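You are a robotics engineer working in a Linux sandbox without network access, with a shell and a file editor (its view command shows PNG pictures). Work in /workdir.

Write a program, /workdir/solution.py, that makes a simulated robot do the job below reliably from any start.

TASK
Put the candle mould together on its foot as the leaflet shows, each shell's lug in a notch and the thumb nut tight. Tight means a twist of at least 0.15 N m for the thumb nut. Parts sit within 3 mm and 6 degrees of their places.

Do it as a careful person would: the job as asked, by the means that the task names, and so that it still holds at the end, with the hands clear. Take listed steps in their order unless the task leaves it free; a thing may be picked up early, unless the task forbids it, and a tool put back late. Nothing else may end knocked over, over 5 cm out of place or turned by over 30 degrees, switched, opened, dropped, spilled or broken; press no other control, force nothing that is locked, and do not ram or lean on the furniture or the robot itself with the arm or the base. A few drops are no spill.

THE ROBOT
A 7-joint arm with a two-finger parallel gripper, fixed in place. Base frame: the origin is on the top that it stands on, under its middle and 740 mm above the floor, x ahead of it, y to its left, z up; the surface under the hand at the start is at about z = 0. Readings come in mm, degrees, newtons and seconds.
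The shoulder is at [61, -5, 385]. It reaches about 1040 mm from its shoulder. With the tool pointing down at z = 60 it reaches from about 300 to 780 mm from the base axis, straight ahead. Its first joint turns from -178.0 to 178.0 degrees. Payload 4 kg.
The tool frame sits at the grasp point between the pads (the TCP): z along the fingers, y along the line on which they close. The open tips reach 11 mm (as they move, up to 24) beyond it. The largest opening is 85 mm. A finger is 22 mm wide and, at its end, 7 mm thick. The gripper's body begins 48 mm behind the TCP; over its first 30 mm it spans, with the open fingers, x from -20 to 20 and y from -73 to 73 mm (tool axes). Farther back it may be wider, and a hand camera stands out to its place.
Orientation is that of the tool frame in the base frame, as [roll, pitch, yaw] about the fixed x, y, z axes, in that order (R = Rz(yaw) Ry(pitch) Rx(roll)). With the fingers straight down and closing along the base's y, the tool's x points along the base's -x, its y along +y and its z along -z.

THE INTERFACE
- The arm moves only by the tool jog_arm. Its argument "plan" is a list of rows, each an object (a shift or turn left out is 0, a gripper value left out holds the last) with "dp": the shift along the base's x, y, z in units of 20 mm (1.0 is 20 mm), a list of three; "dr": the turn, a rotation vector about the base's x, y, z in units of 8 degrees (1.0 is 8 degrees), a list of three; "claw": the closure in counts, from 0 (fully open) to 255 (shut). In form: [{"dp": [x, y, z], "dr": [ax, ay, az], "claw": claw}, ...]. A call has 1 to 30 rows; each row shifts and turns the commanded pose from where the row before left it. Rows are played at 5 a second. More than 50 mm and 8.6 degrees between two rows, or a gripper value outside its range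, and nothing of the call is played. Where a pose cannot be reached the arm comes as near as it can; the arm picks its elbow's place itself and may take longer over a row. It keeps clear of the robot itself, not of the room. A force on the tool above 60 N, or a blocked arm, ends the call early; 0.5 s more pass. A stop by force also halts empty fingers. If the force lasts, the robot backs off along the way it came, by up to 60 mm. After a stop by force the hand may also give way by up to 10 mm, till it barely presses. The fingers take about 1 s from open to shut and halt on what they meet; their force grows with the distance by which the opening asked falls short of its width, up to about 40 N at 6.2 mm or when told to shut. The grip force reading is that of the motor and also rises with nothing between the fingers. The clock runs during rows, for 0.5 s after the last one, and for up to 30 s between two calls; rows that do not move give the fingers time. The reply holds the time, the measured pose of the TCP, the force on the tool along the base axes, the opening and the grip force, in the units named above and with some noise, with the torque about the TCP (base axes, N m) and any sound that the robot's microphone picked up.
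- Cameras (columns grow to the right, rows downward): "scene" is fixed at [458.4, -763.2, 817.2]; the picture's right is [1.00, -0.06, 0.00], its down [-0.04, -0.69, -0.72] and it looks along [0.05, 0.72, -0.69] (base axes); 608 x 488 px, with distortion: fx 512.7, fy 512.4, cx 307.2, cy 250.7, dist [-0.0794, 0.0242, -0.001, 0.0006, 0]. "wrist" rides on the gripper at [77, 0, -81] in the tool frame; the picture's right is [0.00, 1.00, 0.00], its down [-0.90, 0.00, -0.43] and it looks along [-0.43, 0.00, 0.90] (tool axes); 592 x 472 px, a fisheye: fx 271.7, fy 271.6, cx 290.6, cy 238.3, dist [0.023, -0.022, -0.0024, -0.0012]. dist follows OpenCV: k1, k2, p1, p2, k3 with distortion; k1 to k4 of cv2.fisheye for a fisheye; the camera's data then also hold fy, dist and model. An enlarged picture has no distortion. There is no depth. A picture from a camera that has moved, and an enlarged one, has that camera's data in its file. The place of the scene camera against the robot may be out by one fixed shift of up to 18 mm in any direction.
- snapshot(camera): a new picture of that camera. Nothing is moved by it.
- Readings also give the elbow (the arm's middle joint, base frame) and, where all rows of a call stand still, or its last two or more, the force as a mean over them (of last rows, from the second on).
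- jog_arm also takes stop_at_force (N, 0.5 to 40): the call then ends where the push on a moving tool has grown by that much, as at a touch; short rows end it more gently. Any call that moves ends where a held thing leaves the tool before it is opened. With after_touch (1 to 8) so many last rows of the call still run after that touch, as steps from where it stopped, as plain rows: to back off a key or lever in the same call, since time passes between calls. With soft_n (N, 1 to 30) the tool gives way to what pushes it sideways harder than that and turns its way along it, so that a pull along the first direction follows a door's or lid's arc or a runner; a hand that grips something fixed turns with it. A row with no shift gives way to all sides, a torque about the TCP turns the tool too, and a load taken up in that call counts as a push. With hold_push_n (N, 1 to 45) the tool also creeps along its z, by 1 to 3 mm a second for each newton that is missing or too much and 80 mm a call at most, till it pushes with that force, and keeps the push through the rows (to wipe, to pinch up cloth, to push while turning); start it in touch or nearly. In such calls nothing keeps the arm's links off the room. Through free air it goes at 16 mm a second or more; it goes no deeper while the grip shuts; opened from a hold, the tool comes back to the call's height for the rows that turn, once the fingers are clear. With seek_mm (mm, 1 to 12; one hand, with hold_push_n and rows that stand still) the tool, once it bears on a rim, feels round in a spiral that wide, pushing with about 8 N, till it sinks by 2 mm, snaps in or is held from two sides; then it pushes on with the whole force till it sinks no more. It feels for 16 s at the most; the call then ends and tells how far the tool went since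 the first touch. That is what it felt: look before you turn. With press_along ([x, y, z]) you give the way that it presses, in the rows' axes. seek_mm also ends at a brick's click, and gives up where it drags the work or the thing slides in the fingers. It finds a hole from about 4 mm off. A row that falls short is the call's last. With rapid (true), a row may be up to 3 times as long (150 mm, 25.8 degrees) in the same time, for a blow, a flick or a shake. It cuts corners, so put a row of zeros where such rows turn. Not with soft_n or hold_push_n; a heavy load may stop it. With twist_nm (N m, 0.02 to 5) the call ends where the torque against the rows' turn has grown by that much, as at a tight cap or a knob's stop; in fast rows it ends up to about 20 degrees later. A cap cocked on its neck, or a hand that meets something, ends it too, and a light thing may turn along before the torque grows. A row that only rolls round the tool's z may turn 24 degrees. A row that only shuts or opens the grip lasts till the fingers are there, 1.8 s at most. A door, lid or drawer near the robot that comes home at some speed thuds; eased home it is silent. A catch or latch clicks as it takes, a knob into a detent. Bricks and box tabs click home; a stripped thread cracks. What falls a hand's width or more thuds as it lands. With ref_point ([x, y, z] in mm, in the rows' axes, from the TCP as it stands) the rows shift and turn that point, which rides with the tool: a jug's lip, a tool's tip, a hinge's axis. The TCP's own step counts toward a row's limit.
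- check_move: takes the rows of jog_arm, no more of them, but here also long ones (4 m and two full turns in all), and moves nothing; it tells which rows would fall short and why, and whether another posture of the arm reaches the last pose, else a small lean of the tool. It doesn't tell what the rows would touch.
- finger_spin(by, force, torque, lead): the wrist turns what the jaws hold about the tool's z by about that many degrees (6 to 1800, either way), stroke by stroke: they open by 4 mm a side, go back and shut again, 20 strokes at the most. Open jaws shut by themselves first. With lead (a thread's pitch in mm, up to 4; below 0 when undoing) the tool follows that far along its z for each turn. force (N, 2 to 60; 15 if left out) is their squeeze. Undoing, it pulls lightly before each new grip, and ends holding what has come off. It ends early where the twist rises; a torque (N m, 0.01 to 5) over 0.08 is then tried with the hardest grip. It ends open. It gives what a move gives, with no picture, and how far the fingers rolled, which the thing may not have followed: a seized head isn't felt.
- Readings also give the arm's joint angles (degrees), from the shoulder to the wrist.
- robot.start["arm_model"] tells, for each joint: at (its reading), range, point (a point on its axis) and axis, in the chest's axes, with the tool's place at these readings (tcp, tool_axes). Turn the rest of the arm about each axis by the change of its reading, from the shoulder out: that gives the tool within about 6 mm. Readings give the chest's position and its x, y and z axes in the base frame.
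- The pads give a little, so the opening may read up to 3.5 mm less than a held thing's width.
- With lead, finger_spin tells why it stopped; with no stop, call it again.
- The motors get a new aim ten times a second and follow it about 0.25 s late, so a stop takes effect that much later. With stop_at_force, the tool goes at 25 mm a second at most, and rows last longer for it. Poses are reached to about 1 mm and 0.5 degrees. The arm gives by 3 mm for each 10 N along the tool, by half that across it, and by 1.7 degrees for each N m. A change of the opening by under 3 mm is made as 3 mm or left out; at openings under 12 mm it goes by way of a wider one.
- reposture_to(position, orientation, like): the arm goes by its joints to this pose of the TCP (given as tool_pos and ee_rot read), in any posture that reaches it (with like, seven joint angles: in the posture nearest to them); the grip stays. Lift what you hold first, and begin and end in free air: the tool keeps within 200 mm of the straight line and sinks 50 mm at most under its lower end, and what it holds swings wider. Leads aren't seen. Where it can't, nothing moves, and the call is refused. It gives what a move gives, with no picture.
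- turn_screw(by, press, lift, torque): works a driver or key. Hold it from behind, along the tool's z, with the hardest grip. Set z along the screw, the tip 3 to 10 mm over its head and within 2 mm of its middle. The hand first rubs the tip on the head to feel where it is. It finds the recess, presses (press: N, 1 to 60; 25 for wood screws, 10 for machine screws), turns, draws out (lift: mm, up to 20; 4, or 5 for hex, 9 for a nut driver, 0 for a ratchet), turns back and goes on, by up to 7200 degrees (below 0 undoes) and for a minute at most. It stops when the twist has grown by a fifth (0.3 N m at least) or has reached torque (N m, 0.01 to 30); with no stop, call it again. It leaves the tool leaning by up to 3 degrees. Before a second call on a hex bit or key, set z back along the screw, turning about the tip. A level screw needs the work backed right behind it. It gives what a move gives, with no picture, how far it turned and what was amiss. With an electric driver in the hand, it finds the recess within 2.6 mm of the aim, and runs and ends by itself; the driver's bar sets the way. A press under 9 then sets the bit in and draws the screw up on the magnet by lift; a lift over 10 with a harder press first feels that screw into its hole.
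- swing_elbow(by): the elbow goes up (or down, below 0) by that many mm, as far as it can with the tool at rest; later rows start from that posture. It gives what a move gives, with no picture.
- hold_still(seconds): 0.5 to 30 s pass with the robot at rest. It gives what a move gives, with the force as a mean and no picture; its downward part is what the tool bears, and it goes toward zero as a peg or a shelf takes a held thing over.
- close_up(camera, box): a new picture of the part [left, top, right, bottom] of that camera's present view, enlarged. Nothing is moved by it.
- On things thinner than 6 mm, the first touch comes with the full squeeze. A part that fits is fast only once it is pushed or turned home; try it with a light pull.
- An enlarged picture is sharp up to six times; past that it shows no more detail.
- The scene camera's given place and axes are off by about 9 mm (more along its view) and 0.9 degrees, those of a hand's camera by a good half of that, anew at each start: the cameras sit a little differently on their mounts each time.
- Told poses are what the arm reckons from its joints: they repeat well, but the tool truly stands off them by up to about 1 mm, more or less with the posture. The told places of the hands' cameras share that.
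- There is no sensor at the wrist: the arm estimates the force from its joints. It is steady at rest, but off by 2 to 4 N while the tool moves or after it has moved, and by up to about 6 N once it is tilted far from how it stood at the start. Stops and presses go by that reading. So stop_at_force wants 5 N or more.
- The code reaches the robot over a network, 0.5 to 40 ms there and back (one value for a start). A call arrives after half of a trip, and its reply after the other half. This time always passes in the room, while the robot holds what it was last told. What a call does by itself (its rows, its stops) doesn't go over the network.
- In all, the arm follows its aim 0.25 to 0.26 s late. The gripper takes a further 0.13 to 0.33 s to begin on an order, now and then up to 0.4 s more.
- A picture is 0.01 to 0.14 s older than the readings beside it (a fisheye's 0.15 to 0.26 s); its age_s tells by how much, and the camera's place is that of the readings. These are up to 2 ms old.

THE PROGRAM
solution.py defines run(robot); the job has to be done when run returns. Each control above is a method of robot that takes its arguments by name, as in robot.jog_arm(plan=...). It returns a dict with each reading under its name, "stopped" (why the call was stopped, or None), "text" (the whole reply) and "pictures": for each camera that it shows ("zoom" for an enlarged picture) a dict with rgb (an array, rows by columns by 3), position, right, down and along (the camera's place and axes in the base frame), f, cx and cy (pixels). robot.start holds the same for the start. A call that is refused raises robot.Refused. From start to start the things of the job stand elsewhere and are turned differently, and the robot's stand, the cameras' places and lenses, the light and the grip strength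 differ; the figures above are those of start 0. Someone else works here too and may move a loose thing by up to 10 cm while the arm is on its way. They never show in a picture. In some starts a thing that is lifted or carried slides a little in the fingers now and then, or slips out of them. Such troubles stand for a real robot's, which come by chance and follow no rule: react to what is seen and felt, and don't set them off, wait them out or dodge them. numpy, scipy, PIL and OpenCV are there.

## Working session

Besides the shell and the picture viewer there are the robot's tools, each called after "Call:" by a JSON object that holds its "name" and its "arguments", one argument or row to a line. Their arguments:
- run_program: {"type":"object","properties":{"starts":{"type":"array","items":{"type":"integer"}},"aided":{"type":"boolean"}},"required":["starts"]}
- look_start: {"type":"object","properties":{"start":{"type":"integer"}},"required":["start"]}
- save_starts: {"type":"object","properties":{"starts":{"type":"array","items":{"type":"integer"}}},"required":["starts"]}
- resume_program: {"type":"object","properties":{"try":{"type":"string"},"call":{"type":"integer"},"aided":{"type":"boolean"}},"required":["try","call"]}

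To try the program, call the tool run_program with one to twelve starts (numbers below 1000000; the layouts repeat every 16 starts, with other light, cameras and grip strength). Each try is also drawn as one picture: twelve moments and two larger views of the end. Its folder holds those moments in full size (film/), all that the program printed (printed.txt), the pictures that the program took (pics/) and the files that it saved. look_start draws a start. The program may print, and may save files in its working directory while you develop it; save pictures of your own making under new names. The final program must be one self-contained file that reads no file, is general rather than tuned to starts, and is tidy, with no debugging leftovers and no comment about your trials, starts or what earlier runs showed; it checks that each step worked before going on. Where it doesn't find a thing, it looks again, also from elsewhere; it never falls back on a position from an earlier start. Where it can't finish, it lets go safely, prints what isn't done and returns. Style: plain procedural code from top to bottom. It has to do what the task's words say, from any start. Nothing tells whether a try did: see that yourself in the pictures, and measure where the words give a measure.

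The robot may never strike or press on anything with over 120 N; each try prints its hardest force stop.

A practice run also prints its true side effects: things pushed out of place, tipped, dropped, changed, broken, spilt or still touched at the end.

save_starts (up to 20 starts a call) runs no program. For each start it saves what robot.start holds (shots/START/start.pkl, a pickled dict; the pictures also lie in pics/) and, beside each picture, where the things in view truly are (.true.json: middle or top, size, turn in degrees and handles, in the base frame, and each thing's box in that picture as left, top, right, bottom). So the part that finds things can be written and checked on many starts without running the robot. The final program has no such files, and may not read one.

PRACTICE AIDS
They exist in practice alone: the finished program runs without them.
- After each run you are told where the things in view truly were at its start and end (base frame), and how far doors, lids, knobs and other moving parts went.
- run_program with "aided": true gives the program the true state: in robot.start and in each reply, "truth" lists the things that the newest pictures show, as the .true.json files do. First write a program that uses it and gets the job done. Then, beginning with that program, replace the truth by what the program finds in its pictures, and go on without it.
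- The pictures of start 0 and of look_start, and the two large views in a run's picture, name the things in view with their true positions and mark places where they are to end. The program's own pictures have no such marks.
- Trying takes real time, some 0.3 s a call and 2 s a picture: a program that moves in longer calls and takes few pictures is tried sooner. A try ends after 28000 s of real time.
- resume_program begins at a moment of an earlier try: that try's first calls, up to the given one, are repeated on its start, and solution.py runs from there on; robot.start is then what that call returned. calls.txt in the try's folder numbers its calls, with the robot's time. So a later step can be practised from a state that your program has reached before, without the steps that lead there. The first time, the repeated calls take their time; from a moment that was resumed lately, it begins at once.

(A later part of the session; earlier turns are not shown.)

Call:
{"name": "run_program", "arguments": {
  "starts": [260,261,262,263,264,265,266,267,268,269,270,271]
}}

```text
start 260: the simulator could not run this start; take another

start 261: the program ran to its end; ended at 1059 s after 528 calls; force stops 0; side effects: none; picture: runs/047_start261/film.png
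truly, at the start (base frame, mm): mould foot middle [288.0, -84.0, 81.0], turned -142.0 degrees; seal plug middle [442.0, 194.0, 19.0], turned -135.0 degrees; mould shell middle [566.0, 193.0, 55.0], turned 61.0 degrees; mould shell middle [466.0, 127.0, 60.0], turned 116.0 degrees; wide blue band middle [41.0, -345.0, 12.0], turned -130.0 degrees; narrow yellow band middle [235.0, -255.0, 7.0], turned 140.0 degrees; pouring collar middle [11.0, -439.0, 11.0], turned -11.0 degrees; wick bar middle [29.0, -204.0, 10.0], turned -130.0 degrees; thumb nut middle [321.0, 47.0, 8.0], turned -175.0 degrees; shell tray middle [442.0, 124.0, 7.0], turned -135.0 degrees; pink daisy t-shirt middle [643.0, 295.0, 32.0], its own corners (two of the hem, then the upper outer ends) [[590.0, 236.0, 1.0], [635.0, 293.0, 1.0], [747.0, 260.0, 1.0], [550.0, 311.0, 1.0]], the middle of its top edge [718.0, 339.0, 5.0], 21% lying open; candle mould leaflet middle [412.0, -293.0, 133.0], turned -137.0 degrees
truly, at the end (base frame, mm): mould foot middle [288.0, -84.0, 81.0], turned -142.0 degrees; mould shell middle [276.0, -93.0, 72.0], turned -143.0 degrees; mould shell middle [300.0, -75.0, 72.0], turned 37.0 degrees; wide blue band middle [288.0, -84.0, 63.0], turned -62.0 degrees; narrow yellow band middle [288.0, -84.0, 99.0], turned -152.0 degrees; pouring collar middle [288.0, -84.0, 131.0], turned -47.0 degrees; wick bar middle [288.0, -83.0, 146.0], turned 38.0 degrees; thumb nut middle [288.0, -84.0, 158.0], turned -31.0 degrees; candle mould leaflet middle [412.0, -293.0, 133.0], turned -137.0 degrees; shell tray middle [442.0, 124.0, 7.0], turned -135.0 degrees; mould parts tray middle [35.0, -275.0, 5.0], turned -130.0 degrees
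The mould is together and its nut is tight.

start 262: the program ran to its end; ended at 971 s after 503 calls; force stops 0; side effects: none; picture: runs/047_start262/film.png
truly, at the start (base frame, mm): mould foot middle [328.0, -95.0, 81.0], turned -117.0 degrees; seal plug middle [378.0, 76.0, 14.0], turned 122.0 degrees; mould shell middle [688.0, 139.0, 55.0], turned 23.0 degrees; mould shell middle [583.0, 13.0, 55.0], turned -171.0 degrees; wide blue band middle [8.0, -365.0, 7.0], turned -46.0 degrees; narrow yellow band middle [187.0, -281.0, 12.0], turned -135.0 degrees; pouring collar middle [45.0, -280.0, 16.0], turned -135.0 degrees; wick bar middle [116.0, -210.0, 10.0], turned -135.0 degrees; thumb nut middle [549.0, 262.0, 8.0], turned -177.0 degrees; shell tray middle [513.0, 124.0, 7.0], turned -135.0 degrees; candle mould leaflet middle [493.0, -265.0, 133.0], turned -132.0 degrees; pink daisy t-shirt middle [713.0, 295.0, 32.0], its own corners (two of the hem, then the upper outer ends) [[661.0, 236.0, 1.0], [705.0, 293.0, 1.0], [818.0, 260.0, 1.0], [620.0, 311.0, 1.0]], the middle of its top edge [788.0, 339.0, 5.0], 21% lying open
truly, at the end (base frame, mm): mould foot middle [328.0, -95.0, 81.0], turned -117.0 degrees; mould shell middle [334.0, -81.0, 72.0], turned 64.0 degrees; mould shell middle [322.0, -108.0, 72.0], turned -116.0 degrees; wide blue band middle [327.0, -95.0, 63.0], turned -25.0 degrees; narrow yellow band middle [328.0, -94.0, 99.0], turned -171.0 degrees; pouring collar middle [329.0, -95.0, 131.0], turned -163.0 degrees; wick bar middle [328.0, -94.0, 146.0], turned 62.0 degrees; thumb nut middle [328.0, -95.0, 158.0], turned 51.0 degrees; candle mould leaflet middle [493.0, -265.0, 133.0], turned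 -132.0 degrees; mould parts tray middle [116.0, -281.0, 5.0], turned -135.0 degrees; shell tray middle [513.0, 124.0, 7.0], turned -135.0 degrees
The blue band has left the fingers.
The mould is together and its nut is tight.

start 263: the program ran to its end; ended at 997 s after 517 calls; force stops 0; side effects: none; picture: runs/047_start263/film.png
truly, at the start (base frame, mm): mould foot middle [280.0, 188.0, 81.0], turned 35.0 degrees; seal plug middle [359.0, 411.0, 14.0], turned -17.0 degrees; mould shell middle [254.0, 402.0, 60.0], turned 74.0 degrees; mould shell middle [90.0, 270.0, 55.0], turned 177.0 degrees; wide blue band middle [254.0, -297.0, 7.0], turned -88.0 degrees; narrow yellow band middle [355.0, -58.0, 7.0], turned -77.0 degrees; pouring collar middle [175.0, -210.0, 16.0], turned -90.0 degrees; wick bar middle [175.0, -110.0, 10.0], turned -90.0 degrees; thumb nut middle [161.0, 487.0, 13.0], turned -135.0 degrees; shell tray middle [225.0, 400.0, 7.0], turned -90.0 degrees; pink daisy t-shirt middle [246.0, 663.0, 32.0], its own corners (two of the hem, then the upper outer ends) [[251.0, 584.0, 1.0], [242.0, 656.0, 1.0], [344.0, 712.0, 1.0], [169.0, 608.0, 1.0]], the middle of its top edge [268.0, 747.0, 5.0], 21% lying open
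truly, at the end (base frame, mm): mould foot middle [280.0, 188.0, 81.0], turned 35.0 degrees; mould shell middle [293.0, 196.0, 72.0], turned 34.0 degrees; mould shell middle [268.0, 180.0, 72.0], turned -146.0 degrees; wide blue band middle [280.0, 188.0, 63.0], turned -22.0 degrees; narrow yellow band middle [280.0, 188.0, 99.0], turned 19.0 degrees; pouring collar middle [281.0, 189.0, 130.0], turned -115.0 degrees; wick bar middle [281.0, 188.0, 145.0], turned -145.0 degrees; thumb nut middle [280.0, 188.0, 157.0], turned 124.0 degrees; candle mould leaflet middle [495.0, 120.0, 133.0], turned -90.0 degrees; mould parts tray middle [225.0, -160.0, 5.0], turned -90.0 degrees
The collar is not where it was seen.
The mould is together and its nut is tight.

start 264: the program ran to its end; ended at 1266 s after 600 calls; force stops 0; side effects: none; picture: runs/047_start264/film.png
truly, at the start (base frame, mm): mould foot middle [548.0, 199.0, 81.0], turned 97.0 degrees; seal plug middle [684.0, 283.0, 19.0], turned -31.0 degrees; mould shell middle [626.0, 330.0, 60.0], turned 12.0 degrees; mould shell middle [797.0, 224.0, 55.0], turned -57.0 degrees; wide blue band middle [329.0, -131.0, 12.0], turned -135.0 degrees; narrow yellow band middle [400.0, -60.0, 12.0], turned -135.0 degrees; pouring collar middle [259.0, -201.0, 11.0], turned 180.0 degrees; wick bar middle [329.0, 11.0, 10.0], turned -135.0 degrees; thumb nut middle [737.0, 328.0, 13.0], turned -39.0 degrees; candle mould leaflet middle [683.0, -61.0, 133.0], turned -131.0 degrees; mould parts tray middle [329.0, -60.0, 5.0], turned -135.0 degrees
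truly, at the end (base frame, mm): mould foot middle [548.0, 199.0, 81.0], turned 97.0 degrees; mould shell middle [550.0, 184.0, 72.0], turned -84.0 degrees; mould shell middle [547.0, 214.0, 72.0], turned 96.0 degrees; wide blue band middle [549.0, 199.0, 63.0], turned -67.0 degrees; narrow yellow band middle [549.0, 199.0, 99.0], turned -68.0 degrees; pouring collar middle [549.0, 199.0, 130.0], turned -53.0 degrees; wick bar middle [549.0, 199.0, 145.0], turned -82.0 degrees; thumb nut middle [548.0, 199.0, 157.0], turned -26.0 degrees; candle mould leaflet middle [683.0, -61.0, 133.0], turned -131.0 degrees; mould parts tray middle [329.0, -60.0, 5.0], turned -135.0 degrees
The mould is together and its nut is tight.

start 265: the program ran to its end; ended at 1064 s after 547 calls; force stops 0; side effects: none; picture: runs/047_start265/film.png
truly, at the start (base frame, mm): mould foot middle [366.0, -87.0, 81.0], turned -117.0 degrees; seal plug middle [635.0, 65.0, 14.0], turned -177.0 degrees; mould shell middle [506.0, 185.0, 60.0], turned -112.0 degrees; mould shell middle [320.0, 114.0, 55.0], turned 57.0 degrees; wide blue band middle [259.0, -223.0, 7.0], turned 33.0 degrees; narrow yellow band middle [134.0, -351.0, 12.0], turned 126.0 degrees; pouring collar middle [46.0, -272.0, 16.0], turned -135.0 degrees; wick bar middle [36.0, -393.0, 5.0], turned -88.0 degrees; thumb nut middle [635.0, 201.0, 8.0], turned -61.0 degrees; candle mould leaflet middle [509.0, -239.0, 133.0], turned -141.0 degrees
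truly, at the end (base frame, mm): mould foot middle [366.0, -87.0, 81.0], turned -117.0 degrees; mould shell middle [359.0, -100.0, 72.0], turned -118.0 degrees; mould shell middle [373.0, -73.0, 72.0], turned 64.0 degrees; wide blue band middle [367.0, -87.0, 63.0], turned 66.0 degrees; narrow yellow band middle [366.0, -86.0, 99.0], turned 128.0 degrees; pouring collar middle [366.0, -87.0, 131.0], turned -162.0 degrees; wick bar middle [366.0, -86.0, 146.0], turned 63.0 degrees; thumb nut middle [366.0, -87.0, 158.0], turned 110.0 degrees; candle mould leaflet middle [509.0, -239.0, 133.0], turned -141.0 degrees; mould parts tray middle [117.0, -272.0, 5.0], turned -135.0 degrees
The thumb nut is not where it was seen.
The mould is together and its nut is tight.

start 266: the program ran to its end; ended at 928 s after 469 calls; force stops 0; side effects: none; picture: runs/047_start266/film.png
truly, at the start (base frame, mm): mould foot middle [324.0, -77.0, 81.0], turned -167.0 degrees; seal plug middle [580.0, 132.0, 19.0], turned -69.0 degrees; mould shell middle [554.0, -17.0, 55.0], turned -40.0 degrees; mould shell middle [502.0, 28.0, 55.0], turned -20.0 degrees; wide blue band middle [21.0, -388.0, 7.0], turned 143.0 degrees; narrow yellow band middle [187.0, -272.0, 12.0], turned -135.0 degrees; pouring collar middle [105.0, -449.0, 11.0], turned 20.0 degrees; wick bar middle [-25.0, -337.0, 5.0], turned 46.0 degrees; thumb nut middle [512.0, 182.0, 13.0], turned -2.0 degrees; shell tray middle [556.0, 149.0, 7.0], turned -136.0 degrees; candle mould leaflet middle [442.0, -304.0, 133.0], turned -126.0 degrees; pink daisy t-shirt middle [713.0, 295.0, 32.0], its own corners (two of the hem, then the upper outer ends) [[661.0, 236.0, 1.0], [705.0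, 293.0, 1.0], [818.0, 260.0, 1.0], [620.0, 311.0, 1.0]], the middle of its top edge [788.0, 339.0, 5.0], 21% lying open
truly, at the end (base frame, mm): mould foot middle [324.0, -77.0, 81.0], turned -167.0 degrees; mould shell middle [309.0, -81.0, 72.0], turned -167.0 degrees; mould shell middle [338.0, -74.0, 72.0], turned 13.0 degrees; wide blue band middle [324.0, -77.0, 63.0], turned -160.0 degrees; narrow yellow band middle [325.0, -78.0, 99.0], turned -167.0 degrees; pouring collar middle [325.0, -78.0, 130.0], turned 48.0 degrees; wick bar middle [325.0, -78.0, 145.0], turned -167.0 degrees; thumb nut middle [324.0, -77.0, 157.0], turned -125.0 degrees; candle mould leaflet middle [442.0, -304.0, 133.0], turned -126.0 degrees; mould parts tray middle [117.0, -272.0, 5.0], turned -135.0 degrees
The mould is together and its nut is tight.

start 267: the program ran to its end; ended at 1153 s after 587 calls; force stops 0; side effects: none; picture: runs/047_start267/film.png
truly, at the start (base frame, mm): mould foot middle [312.0, -44.0, 81.0], turned -31.0 degrees; seal plug middle [385.0, 133.0, 14.0], turned -168.0 degrees; mould shell middle [534.0, 318.0, 60.0], turned 7.0 degrees; mould shell middle [714.0, 86.0, 13.0], turned 118.0 degrees; wide blue band middle [117.0, -272.0, 12.0], turned -135.0 degrees; narrow yellow band middle [187.0, -202.0, 12.0], turned -135.0 degrees; pouring collar middle [10.0, -307.0, 11.0], turned -24.0 degrees; wick bar middle [117.0, -131.0, 10.0], turned -135.0 degrees; thumb nut middle [495.0, 184.0, 13.0], turned 152.0 degrees; candle mould leaflet middle [499.0, -215.0, 133.0], turned -133.0 degrees
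truly, at the end (base frame, mm): mould foot middle [312.0, -44.0, 81.0], turned -31.0 degrees; mould shell middle [325.0, -51.0, 72.0], turned -30.0 degrees; mould shell middle [299.0, -36.0, 72.0], turned 150.0 degrees; wide blue band middle [312.0, -44.0, 63.0], turned -61.0 degrees; narrow yellow band middle [312.0, -44.0, 99.0], turned -166.0 degrees; pouring collar middle [312.0, -44.0, 131.0], turned 19.0 degrees; wick bar middle [312.0, -43.0, 146.0], turned -30.0 degrees; thumb nut middle [312.0, -44.0, 158.0], turned -50.0 degrees; candle mould leaflet middle [499.0, -215.0, 133.0], turned -133.0 degrees; mould parts tray middle [117.0, -202.0, 5.0], turned -135.0 degrees
The blue band is not where it was seen.
The mould is together and its nut is tight.

start 268: the program ran to its end; ended at 1091 s after 543 calls; force stops 0; side effects: none; picture: runs/047_start268/film.png
truly, at the start (base frame, mm): mould foot middle [388.0, -42.0, 81.0], turned 48.0 degrees; seal plug middle [621.0, 69.0, 14.0], turned -71.0 degrees; mould shell middle [394.0, 115.0, 55.0], turned 17.0 degrees; mould shell middle [558.0, -14.0, 55.0], turned 79.0 degrees; wide blue band middle [255.0, -322.0, 7.0], turned -100.0 degrees; narrow yellow band middle [223.0, -237.0, 12.0], turned -135.0 degrees; pouring collar middle [19.0, -315.0, 11.0], turned 45.0 degrees; wick bar middle [152.0, -166.0, 10.0], turned -135.0 degrees; thumb nut middle [449.0, 75.0, 8.0], turned -32.0 degrees; candle mould leaflet middle [556.0, -235.0, 133.0], turned -135.0 degrees; mould parts tray middle [152.0, -237.0, 5.0], turned -135.0 degrees
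truly, at the end (base frame, mm): mould foot middle [374.0, 12.0, 81.0], turned 38.0 degrees; mould shell middle [386.0, 21.0, 72.0], turned 38.0 degrees; mould shell middle [362.0, 3.0, 72.0], turned -143.0 degrees; wide blue band middle [374.0, 12.0, 63.0], turned -107.0 degrees; narrow yellow band middle [374.0, 12.0, 99.0], turned -157.0 degrees; pouring collar middle [374.0, 11.0, 130.0], turned 127.0 degrees; wick bar middle [375.0, 12.0, 145.0], turned -143.0 degrees; thumb nut middle [374.0, 12.0, 157.0], turned -30.0 degrees; candle mould leaflet middle [556.0, -235.0, 133.0], turned -135.0 degrees; mould parts tray middle [152.0, -237.0, 5.0], turned -135.0 degrees
The mould is together and its nut is tight.

start 269: the program ran to its end; ended at 977 s after 480 calls; force stops 0; side effects: none; picture: runs/047_start269/film.png
truly, at the start (base frame, mm): mould foot middle [365.0, -89.0, 81.0], turned 162.0 degrees; seal plug middle [519.0, 192.0, 19.0], turned -146.0 degrees; mould shell middle [497.0, -42.0, 55.0], turned 93.0 degrees; mould shell middle [613.0, 65.0, 55.0], turned 136.0 degrees; wide blue band middle [54.0, -416.0, 7.0], turned 39.0 degrees; narrow yellow band middle [296.0, -257.0, 7.0], turned -38.0 degrees; pouring collar middle [117.0, -343.0, 16.0], turned -63.0 degrees; wick bar middle [117.0, -202.0, 10.0], turned -135.0 degrees; thumb nut middle [428.0, 10.0, 8.0], turned 172.0 degrees; candle mould leaflet middle [509.0, -271.0, 133.0], turned -134.0 degrees; shell tray middle [515.0, 135.0, 7.0], turned -125.0 degrees
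truly, at the end (base frame, mm): mould foot middle [365.0, -89.0, 81.0], turned 162.0 degrees; mould shell middle [379.0, -93.0, 72.0], turned -17.0 degrees; mould shell middle [350.0, -85.0, 72.0], turned 163.0 degrees; wide blue band middle [365.0, -90.0, 63.0], turned 96.0 degrees; narrow yellow band middle [365.0, -89.0, 99.0], turned 3.0 degrees; pouring collar middle [365.0, -89.0, 130.0], turned -80.0 degrees; wick bar middle [365.0, -89.0, 145.0], turned -18.0 degrees; thumb nut middle [365.0, -89.0, 157.0], turned 69.0 degrees; candle mould leaflet middle [509.0, -271.0, 133.0], turned -134.0 degrees; mould parts tray middle [117.0, -272.0, 5.0], turned -135.0 degrees
The mould is together and its nut is tight.

start 270: the program ran to its end; ended at 961 s after 483 calls; force stops 0; side effects: none; picture: runs/047_start270/film.png
truly, at the start (base frame, mm): mould foot middle [334.0, -38.0, 81.0], turned 127.0 degrees; seal plug middle [482.0, 134.0, 19.0], turned 98.0 degrees; mould shell middle [709.0, 201.0, 55.0], turned 34.0 degrees; mould shell middle [358.0, 143.0, 55.0], turned 148.0 degrees; wide blue band middle [121.0, -321.0, 12.0], turned 135.0 degrees; narrow yellow band middle [336.0, -214.0, 7.0], turned -87.0 degrees; pouring collar middle [68.0, -254.0, 16.0], turned -129.0 degrees; wick bar middle [225.0, -349.0, 5.0], turned -168.0 degrees; thumb nut middle [588.0, 86.0, 13.0], turned 178.0 degrees; shell tray middle [549.0, 130.0, 7.0], turned -142.0 degrees; pink daisy t-shirt middle [749.0, 331.0, 32.0], its own corners (two of the hem, then the upper outer ends) [[696.0, 271.0, 1.0], [741.0, 328.0, 1.0], [853.0, 296.0, 1.0], [656.0, 346.0, 1.0]], the middle of its top edge [824.0, 374.0, 5.0], 21% lying open
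truly, at the end (base frame, mm): mould foot middle [334.0, -38.0, 81.0], turned 127.0 degrees; mould shell middle [343.0, -51.0, 72.0], turned -54.0 degrees; mould shell middle [325.0, -26.0, 72.0], turned 126.0 degrees; wide blue band middle [333.0, -38.0, 63.0], turned -154.0 degrees; narrow yellow band middle [334.0, -38.0, 99.0], turned -79.0 degrees; pouring collar middle [334.0, -39.0, 130.0], turned -151.0 degrees; wick bar middle [334.0, -39.0, 145.0], turned 127.0 degrees; thumb nut middle [334.0, -38.0, 157.0], turned 76.0 degrees; mould parts tray middle [139.0, -246.0, 5.0], turned -129.0 degrees; candle mould leaflet middle [560.0, -223.0, 133.0], turned -134.0 degrees
The mould is together and its nut is tight.

start 271: the program ran to its end; ended at 1095 s after 527 calls; force stops 0; side effects: none; picture: runs/047_start271/film.png
truly, at the start (base frame, mm): mould foot middle [441.0, -114.0, 81.0], turned 34.0 degrees; seal plug middle [148.0, 174.0, 19.0], turned -21.0 degrees; mould shell middle [363.0, 110.0, 55.0], turned 58.0 degrees; mould shell middle [256.0, 165.0, 60.0], turned -88.0 degrees; wide blue band middle [697.0, -237.0, 12.0], turned -45.0 degrees; narrow yellow band middle [740.0, -164.0, 7.0], turned 139.0 degrees; pouring collar middle [735.0, -339.0, 11.0], turned -13.0 degrees; wick bar middle [555.0, -237.0, 10.0], turned -45.0 degrees; thumb nut middle [259.0, 310.0, 8.0], turned -118.0 degrees; mould parts tray middle [626.0, -237.0, 5.0], turned -45.0 degrees; candle mould leaflet middle [564.0, 187.0, 133.0], turned -38.0 degrees
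truly, at the end (base frame, mm): mould foot middle [441.0, -114.0, 81.0], turned 34.0 degrees; mould shell middle [454.0, -105.0, 72.0], turned 34.0 degrees; mould shell middle [429.0, -122.0, 72.0], turned -146.0 degrees; wide blue band middle [442.0, -113.0, 63.0], turned -11.0 degrees; narrow yellow band middle [442.0, -113.0, 99.0], turned 173.0 degrees; pouring collar middle [441.0, -114.0, 131.0], turned 52.0 degrees; wick bar middle [442.0, -114.0, 146.0], turned 34.0 degrees; thumb nut middle [441.0, -114.0, 158.0], turned -72.0 degrees; mould parts tray middle [626.0, -237.0, 5.0], turned -45.0 degrees
The first shell has left the fingers.
The first shell is not where it was seen.
The mould is together and its nut is tight.
```

```bash
cd /workdir; ls runs/047_start261/film runs/047_start261 | head -40; ls runs/047_start261/pics | tail -4; python3 - <<'EOF'
import cv2,glob,numpy as np
ims=[]
for s in range(261,272):
    f=sorted(glob.glob(f'runs/047_start{s}/pics/*zoom*.png'),key=lambda p:int(p.split('/')[-1].split('_')[0]))[-1]
    im=cv2.resize(cv2.imread(f),(400,400)); cv2.putText(im,str(s),(8,26),0,0.9,(0,255,255),2); ims.append(im)
ims.append(np.zeros_like(ims[0]))
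cv2.imwrite('pics/end047.png',np.vstack([np.hstack(ims[i:i+4]) for i in (0,4,8)]))
EOF
grep -l "SLIDE FOOT" runs/04[56]*/trace.txt runs/038*/trace.txt
```

```text
runs/047_start261:
calls.txt
film
film.png
pics
printed.txt
solution.py

runs/047_start261/film:
00_0s.png
01_38s.png
02_97s.png
03_125s.png
04_163s.png
05_254s.png
06_315s.png
07_446s.png
08_553s.png
09_681s.png
10_986s.png
11_1059s.png
562_zoom.json
562_zoom.png
577_zoom.json
577_zoom.png
```

View /workdir/runs/047_start268/film.png

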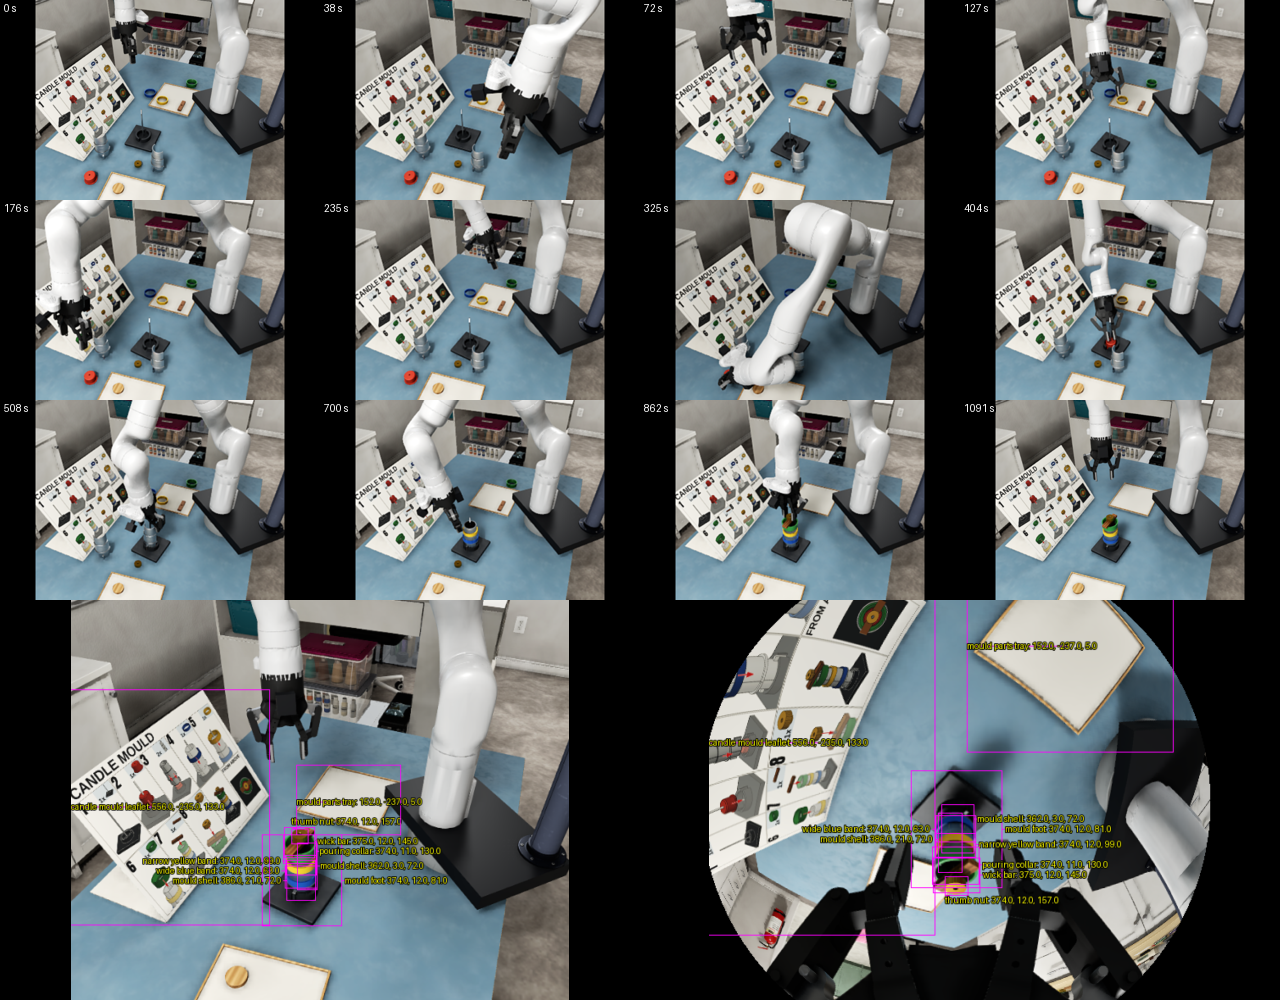

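View /workdir/pics/end047.png

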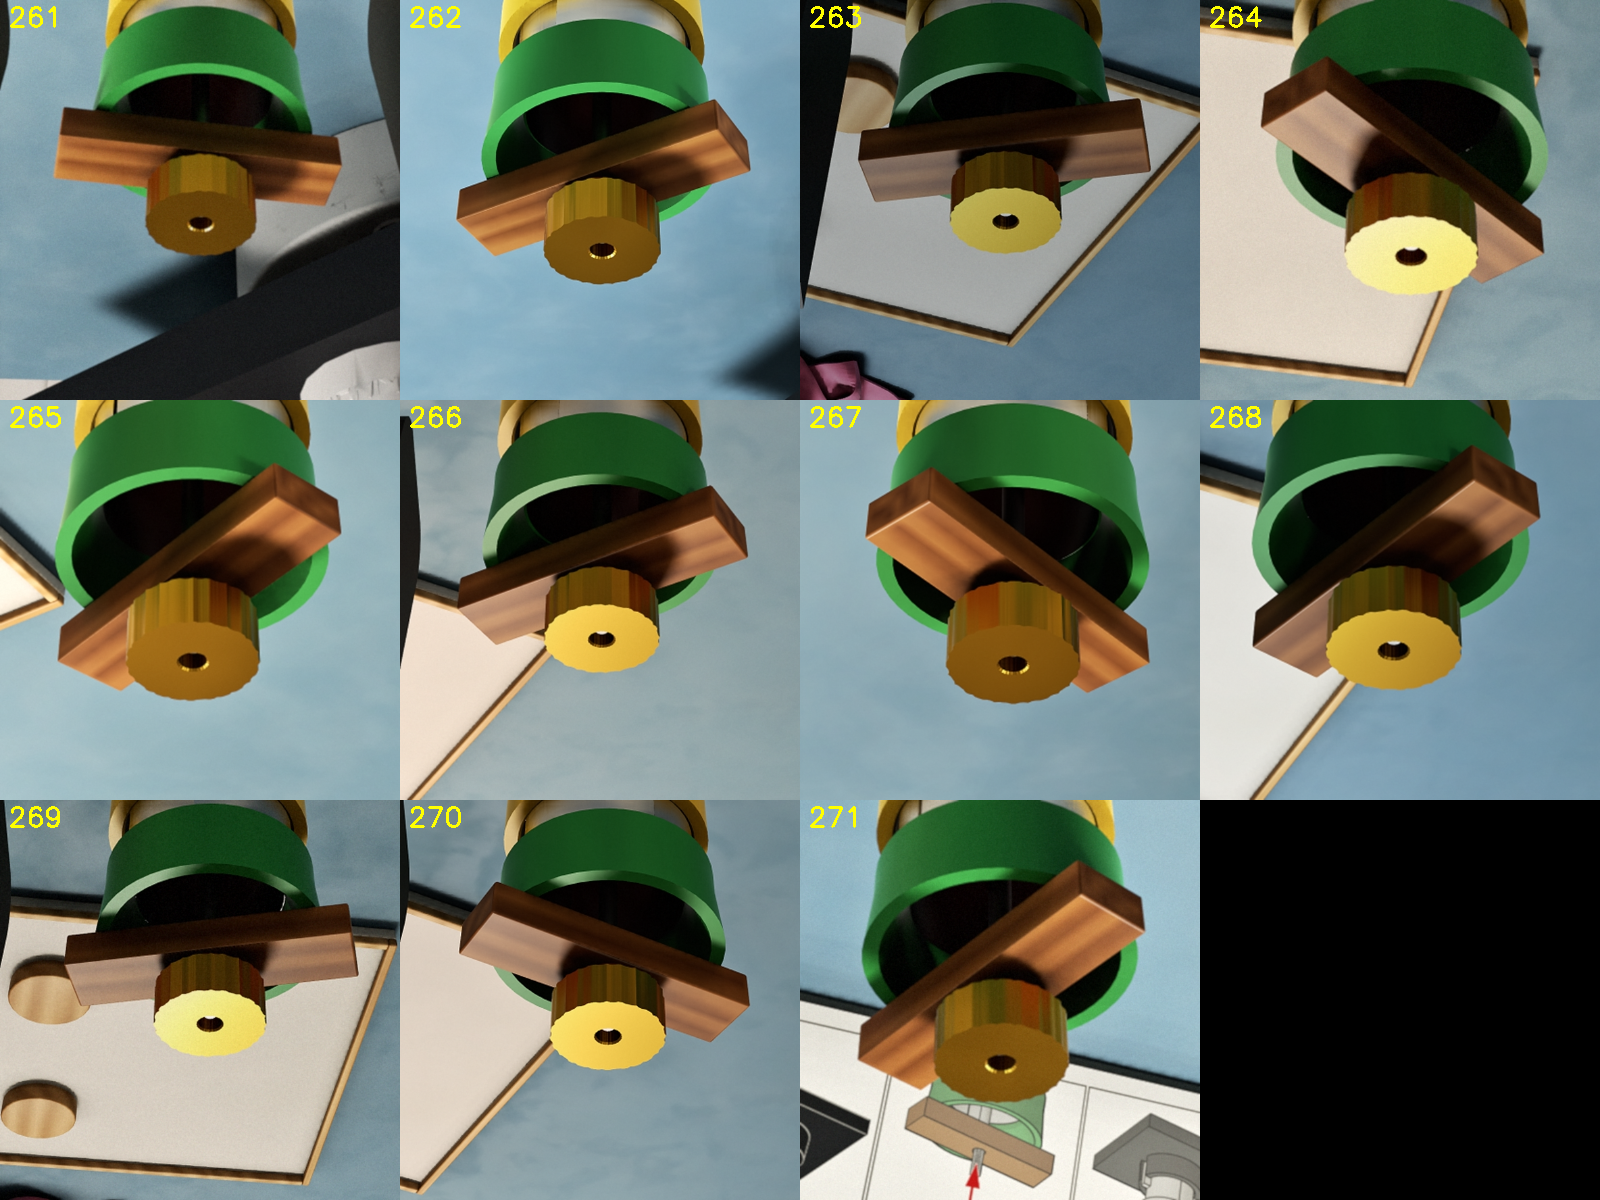

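```bash
cd /workdir; cmp solution.py runs/047_start271/solution.py && echo same; sed -n 1,40p solution.py; grep -n "open(\|pickle\|truth\|trace\|debug\|TODO\|start [0-9]\|\"tag\"" solution.py; grep -n "^\s*#" solution.py | cut -c1-140; for s in 261 262 263 264 265 266 267 268 269 270 271; do echo $s $(grep -c finger_spin runs/047_start$s/calls.txt); done
```

```text
same
"""Assembles the candle mould: plug, two shells, two bands, collar, wick bar, thumb nut.

All parts are found by matching their known shapes to the edges in the hand camera's
pictures. Lengths are in mm, angles in degrees, poses are 4 x 4 matrices in the base frame.
"""
from functools import partial
from itertools import islice, product

import cv2
import numpy as np
from numpy.linalg import inv as inverse
from scipy import ndimage
from scipy.optimize import least_squares
from scipy.spatial.transform import Rotation

STATE = {}
DICE = np.random.default_rng(0)


# ---------------------------------------------------------------- poses

def shift(x=0.0, y=0.0, z=0.0):
    pose = np.eye(4)
    pose[:3, 3] = x, y, z
    return pose


def spin(vector):
    pose = np.eye(4)
    pose[:3, :3] = cv2.Rodrigues(np.radians(np.asarray(vector, float)))[0]
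    return pose


def rot_x(angle):
    return spin([angle, 0, 0])


def rot_y(angle):
    return spin([0, angle, 0])

20:# ---------------------------------------------------------------- poses
89:# ---------------------------------------------------------------- shapes
219:# ---------------------------------------------------------------- the mould's parts
257:# In the leaflet's order. seat is the height of the part's underside over the foot's where it ends, entry where it
258:# is lined up. The pads close on its width and stay above grip. rests lists the angles from upright at which it
259:# can lie on the table, and hull the (radius, bottom, top) of cylinders that hold it.
277:# ---------------------------------------------------------------- pictures and edge fitting
433:# ---------------------------------------------------------------- the arm's kinematics
520:# ---------------------------------------------------------------- keeping clear
644:# ---------------------------------------------------------------- moving
829:# ---------------------------------------------------------------- looking
921:# ---------------------------------------------------------------- planning grasps
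1372:# ---------------------------------------------------------------- measuring
1474:# ---------------------------------------------------------------- the table seen from above
1479:# Middle and half width of the hue, then the ranges of saturation and of brightness.
1609:# What large things look like from above: colour, height, weight and where, and the turn after which they repeat.
1667:# ---------------------------------------------------------------- finding the things
1845:# ---------------------------------------------------------------- taking and holding
2073:# ---------------------------------------------------------------- fitting
2276:# ---------------------------------------------------------------- tightening the nut
2359:# ---------------------------------------------------------------- the job
261 5
262 5
263 5
264 5
265 5
266 5
267 5
268 5
269 5
270 5
271 5
```

Call:
{"name": "run_program", "arguments": {
  "starts": [272,273,274,275,276]
}}

```text
start 272: the program ran to its end; ended at 1269 s after 667 calls; force stops 0; side effects: none; picture: runs/048_start272/film.png
truly, at the start (base frame, mm): mould foot middle [378.0, 9.0, 81.0], turned 61.0 degrees; seal plug middle [368.0, 202.0, 14.0], turned -144.0 degrees; mould shell middle [229.0, 328.0, 55.0], turned 169.0 degrees; mould shell middle [169.0, 101.0, 60.0], turned -162.0 degrees; wide blue band middle [759.0, -311.0, 7.0], turned -65.0 degrees; narrow yellow band middle [626.0, -166.0, 12.0], turned -45.0 degrees; pouring collar middle [626.0, -307.0, 16.0], turned -45.0 degrees; wick bar middle [555.0, -237.0, 10.0], turned -45.0 degrees; thumb nut middle [324.0, 247.0, 8.0], turned 138.0 degrees; candle mould leaflet middle [638.0, 137.0, 133.0], turned -46.0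 degrees; shell tray middle [225.0, 156.0, 7.0], turned -44.0 degrees; pink daisy t-shirt middle [58.0, 360.0, 32.0], its own corners (two of the hem, then the upper outer ends) [[118.0, 307.0, 1.0], [60.0, 352.0, 1.0], [93.0, 464.0, 1.0], [43.0, 267.0, 1.0]], the middle of its top edge [15.0, 435.0, 5.0], 21% lying open
truly, at the end (base frame, mm): mould foot middle [329.0, -6.0, 81.0], turned 51.0 degrees; mould shell middle [338.0, 6.0, 72.0], turned 52.0 degrees; mould shell middle [320.0, -18.0, 72.0], turned -128.0 degrees; wide blue band middle [329.0, -6.0, 63.0], turned -120.0 degrees; narrow yellow band middle [329.0, -6.0, 99.0], turned -85.0 degrees; pouring collar middle [329.0, -6.0, 130.0], turned 50.0 degrees; wick bar middle [329.0, -6.0, 145.0], turned 50.0 degrees; thumb nut middle [329.0, -6.0, 157.0], turned 61.0 degrees; mould parts tray middle [626.0, -237.0, 5.0], turned -45.0 degrees; shell tray middle [225.0, 156.0, 7.0], turned -44.0 degrees
The plug has left the fingers.
The plug is not where it was seen.
The plug is not where it was seen.
The plug has left the fingers.
The mould is together and its nut is tight.

start 273: the program ran to its end; ended at 1190 s after 575 calls; force stops 0; side effects: none; picture: runs/048_start273/film.png
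truly, at the start (base frame, mm): mould foot middle [350.0, -71.0, 81.0], turned 124.0 degrees; seal plug middle [478.0, 171.0, 19.0], turned -79.0 degrees; mould shell middle [407.0, 105.0, 60.0], turned 28.0 degrees; mould shell middle [703.0, 175.0, 55.0], turned 35.0 degrees; wide blue band middle [152.0, -308.0, 12.0], turned -135.0 degrees; narrow yellow band middle [223.0, -237.0, 12.0], turned -135.0 degrees; pouring collar middle [81.0, -237.0, 16.0], turned -135.0 degrees; wick bar middle [69.0, -363.0, 5.0], turned -161.0 degrees; thumb nut middle [623.0, 61.0, 8.0], turned 178.0 degrees; shell tray middle [489.0, 134.0, 7.0], turned -129.0 degrees; candle mould leaflet middle [551.0, -224.0, 133.0], turned -134.0 degrees; pink daisy t-shirt middle [749.0, 331.0, 32.0], its own corners (two of the hem, then the upper outer ends) [[696.0, 271.0, 1.0], [741.0, 328.0, 1.0], [853.0, 296.0, 1.0], [656.0, 346.0, 1.0]], the middle of its top edge [824.0, 374.0, 5.0], 21% lying open
truly, at the end (base frame, mm): mould foot middle [277.0, -92.0, 81.0], turned 124.0 degrees; mould shell middle [285.0, -105.0, 72.0], turned -56.0 degrees; mould shell middle [269.0, -80.0, 72.0], turned 124.0 degrees; wide blue band middle [278.0, -92.0, 63.0], turned -53.0 degrees; narrow yellow band middle [278.0, -92.0, 99.0], turned -131.0 degrees; pouring collar middle [277.0, -93.0, 131.0], turned -179.0 degrees; wick bar middle [277.0, -93.0, 146.0], turned 123.0 degrees; thumb nut middle [277.0, -92.0, 158.0], turned 91.0 degrees; shell tray middle [489.0, 134.0, 7.0], turned -129.0 degrees; candle mould leaflet middle [551.0, -224.0, 133.0], turned -134.0 degrees; mould parts tray middle [152.0, -237.0, 5.0], turned -135.0 degrees
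The first shell has left the fingers.
The mould is together and its nut is tight.

start 274: the program ran to its end; ended at 1005 s after 501 calls; force stops 0; side effects: none; picture: runs/048_start274/film.png
truly, at the start (base frame, mm): mould foot middle [327.0, 29.0, 81.0], turned 133.0 degrees; seal plug middle [585.0, 232.0, 19.0], turned -95.0 degrees; mould shell middle [457.0, 52.0, 55.0], turned -41.0 degrees; mould shell middle [697.0, 210.0, 55.0], turned 59.0 degrees; wide blue band middle [57.0, -351.0, 7.0], turned -42.0 degrees; narrow yellow band middle [318.0, -216.0, 7.0], turned 101.0 degrees; pouring collar middle [163.0, -322.0, 16.0], turned -91.0 degrees; wick bar middle [-2.0, -292.0, 5.0], turned 24.0 degrees; thumb nut middle [578.0, 317.0, 8.0], turned 120.0 degrees; candle mould leaflet middle [615.0, -163.0, 133.0], turned -134.0 degrees
truly, at the end (base frame, mm): mould foot middle [327.0, 29.0, 81.0], turned 133.0 degrees; mould shell middle [338.0, 18.0, 72.0], turned -46.0 degrees; mould shell middle [317.0, 40.0, 72.0], turned 134.0 degrees; wide blue band middle [328.0, 29.0, 63.0], turned 62.0 degrees; narrow yellow band middle [328.0, 29.0, 99.0], turned 69.0 degrees; pouring collar middle [328.0, 29.0, 130.0], turned -78.0 degrees; wick bar middle [327.0, 28.0, 145.0], turned 133.0 degrees; thumb nut middle [327.0, 29.0, 157.0], turned 11.0 degrees; candle mould leaflet middle [615.0, -163.0, 133.0], turned -134.0 degrees; mould parts tray middle [152.0, -237.0, 5.0], turned -135.0 degrees; shell tray middle [548.0, 159.0, 7.0], turned -135.0 degrees
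The mould is together and its nut is tight.

start 275: the program ran to its end; ended at 1077 s after 532 calls; force stops 0; side effects: none; picture: runs/048_start275/film.png
truly, at the start (base frame, mm): mould foot middle [322.0, 211.0, 81.0], turned 153.0 degrees; seal plug middle [230.0, 407.0, 19.0], turned 167.0 degrees; mould shell middle [143.0, 323.0, 55.0], turned -35.0 degrees; mould shell middle [403.0, 469.0, 55.0], turned 128.0 degrees; wide blue band middle [322.0, -159.0, 12.0], turned -92.0 degrees; narrow yellow band middle [326.0, -59.0, 12.0], turned -92.0 degrees; pouring collar middle [226.0, -247.0, 11.0], turned -164.0 degrees; wick bar middle [226.0, -55.0, 10.0], turned -92.0 degrees; thumb nut middle [345.0, 550.0, 9.0], turned -100.0 degrees; shell tray middle [289.0, 433.0, 7.0], turned -88.0 degrees; pink daisy t-shirt middle [296.0, 713.0, 32.0], its own corners (two of the hem, then the upper outer ends) [[301.0, 634.0, 1.0], [292.0, 706.0, 1.0], [394.0, 762.0, 1.0], [219.0, 658.0, 1.0]], the middle of its top edge [318.0, 797.0, 5.0], 21% lying open
truly, at the end (base frame, mm): mould foot middle [322.0, 211.0, 81.0], turned 153.0 degrees; mould shell middle [336.0, 204.0, 72.0], turned -27.0 degrees; mould shell middle [309.0, 218.0, 72.0], turned 153.0 degrees; wide blue band middle [323.0, 211.0, 63.0], turned -13.0 degrees; narrow yellow band middle [323.0, 212.0, 99.0], turned -134.0 degrees; pouring collar middle [323.0, 211.0, 130.0], turned -100.0 degrees; wick bar middle [322.0, 211.0, 145.0], turned -27.0 degrees; thumb nut middle [322.0, 211.0, 157.0], turned -136.0 degrees; candle mould leaflet middle [536.0, 136.0, 133.0], turned -90.0 degrees; mould parts tray middle [274.0, -107.0, 5.0], turned -92.0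 degrees
The mould is together and its nut is tight.

start 276: the program ran to its end; ended at 972 s after 481 calls; force stops 0; side effects: none; picture: runs/048_start276/film.png
truly, at the start (base frame, mm): mould foot middle [413.0, 5.0, 81.0], turned -53.0 degrees; seal plug middle [521.0, 215.0, 19.0], turned 175.0 degrees; mould shell middle [623.0, 225.0, 60.0], turned -39.0 degrees; mould shell middle [580.0, 280.0, 60.0], turned 110.0 degrees; wide blue band middle [162.0, -258.0, 12.0], turned -147.0 degrees; narrow yellow band middle [159.0, -416.0, 7.0], turned 1.0 degrees; pouring collar middle [27.0, -311.0, 11.0], turned 178.0 degrees; wick bar middle [86.0, -357.0, 5.0], turned 44.0 degrees; thumb nut middle [646.0, 75.0, 8.0], turned -148.0 degrees; candle mould leaflet middle [474.0, -279.0, 133.0], turned -143.0 degrees; mould parts tray middle [176.0, -189.0, 5.0], turned -147.0 degrees
truly, at the end (base frame, mm): mould foot middle [413.0, 5.0, 81.0], turned -53.0 degrees; mould shell middle [422.0, -7.0, 72.0], turned -54.0 degrees; mould shell middle [404.0, 17.0, 72.0], turned 127.0 degrees; wide blue band middle [413.0, 5.0, 63.0], turned -65.0 degrees; narrow yellow band middle [413.0, 4.0, 99.0], turned -7.0 degrees; pouring collar middle [413.0, 4.0, 130.0], turned 155.0 degrees; wick bar middle [413.0, 5.0, 145.0], turned 126.0 degrees; thumb nut middle [413.0, 5.0, 157.0], turned 162.0 degrees; candle mould leaflet middle [474.0, -279.0, 133.0], turned -143.0 degrees; mould parts tray middle [176.0, -189.0, 5.0], turned -147.0 degrees
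The mould is together and its nut is tight.
```

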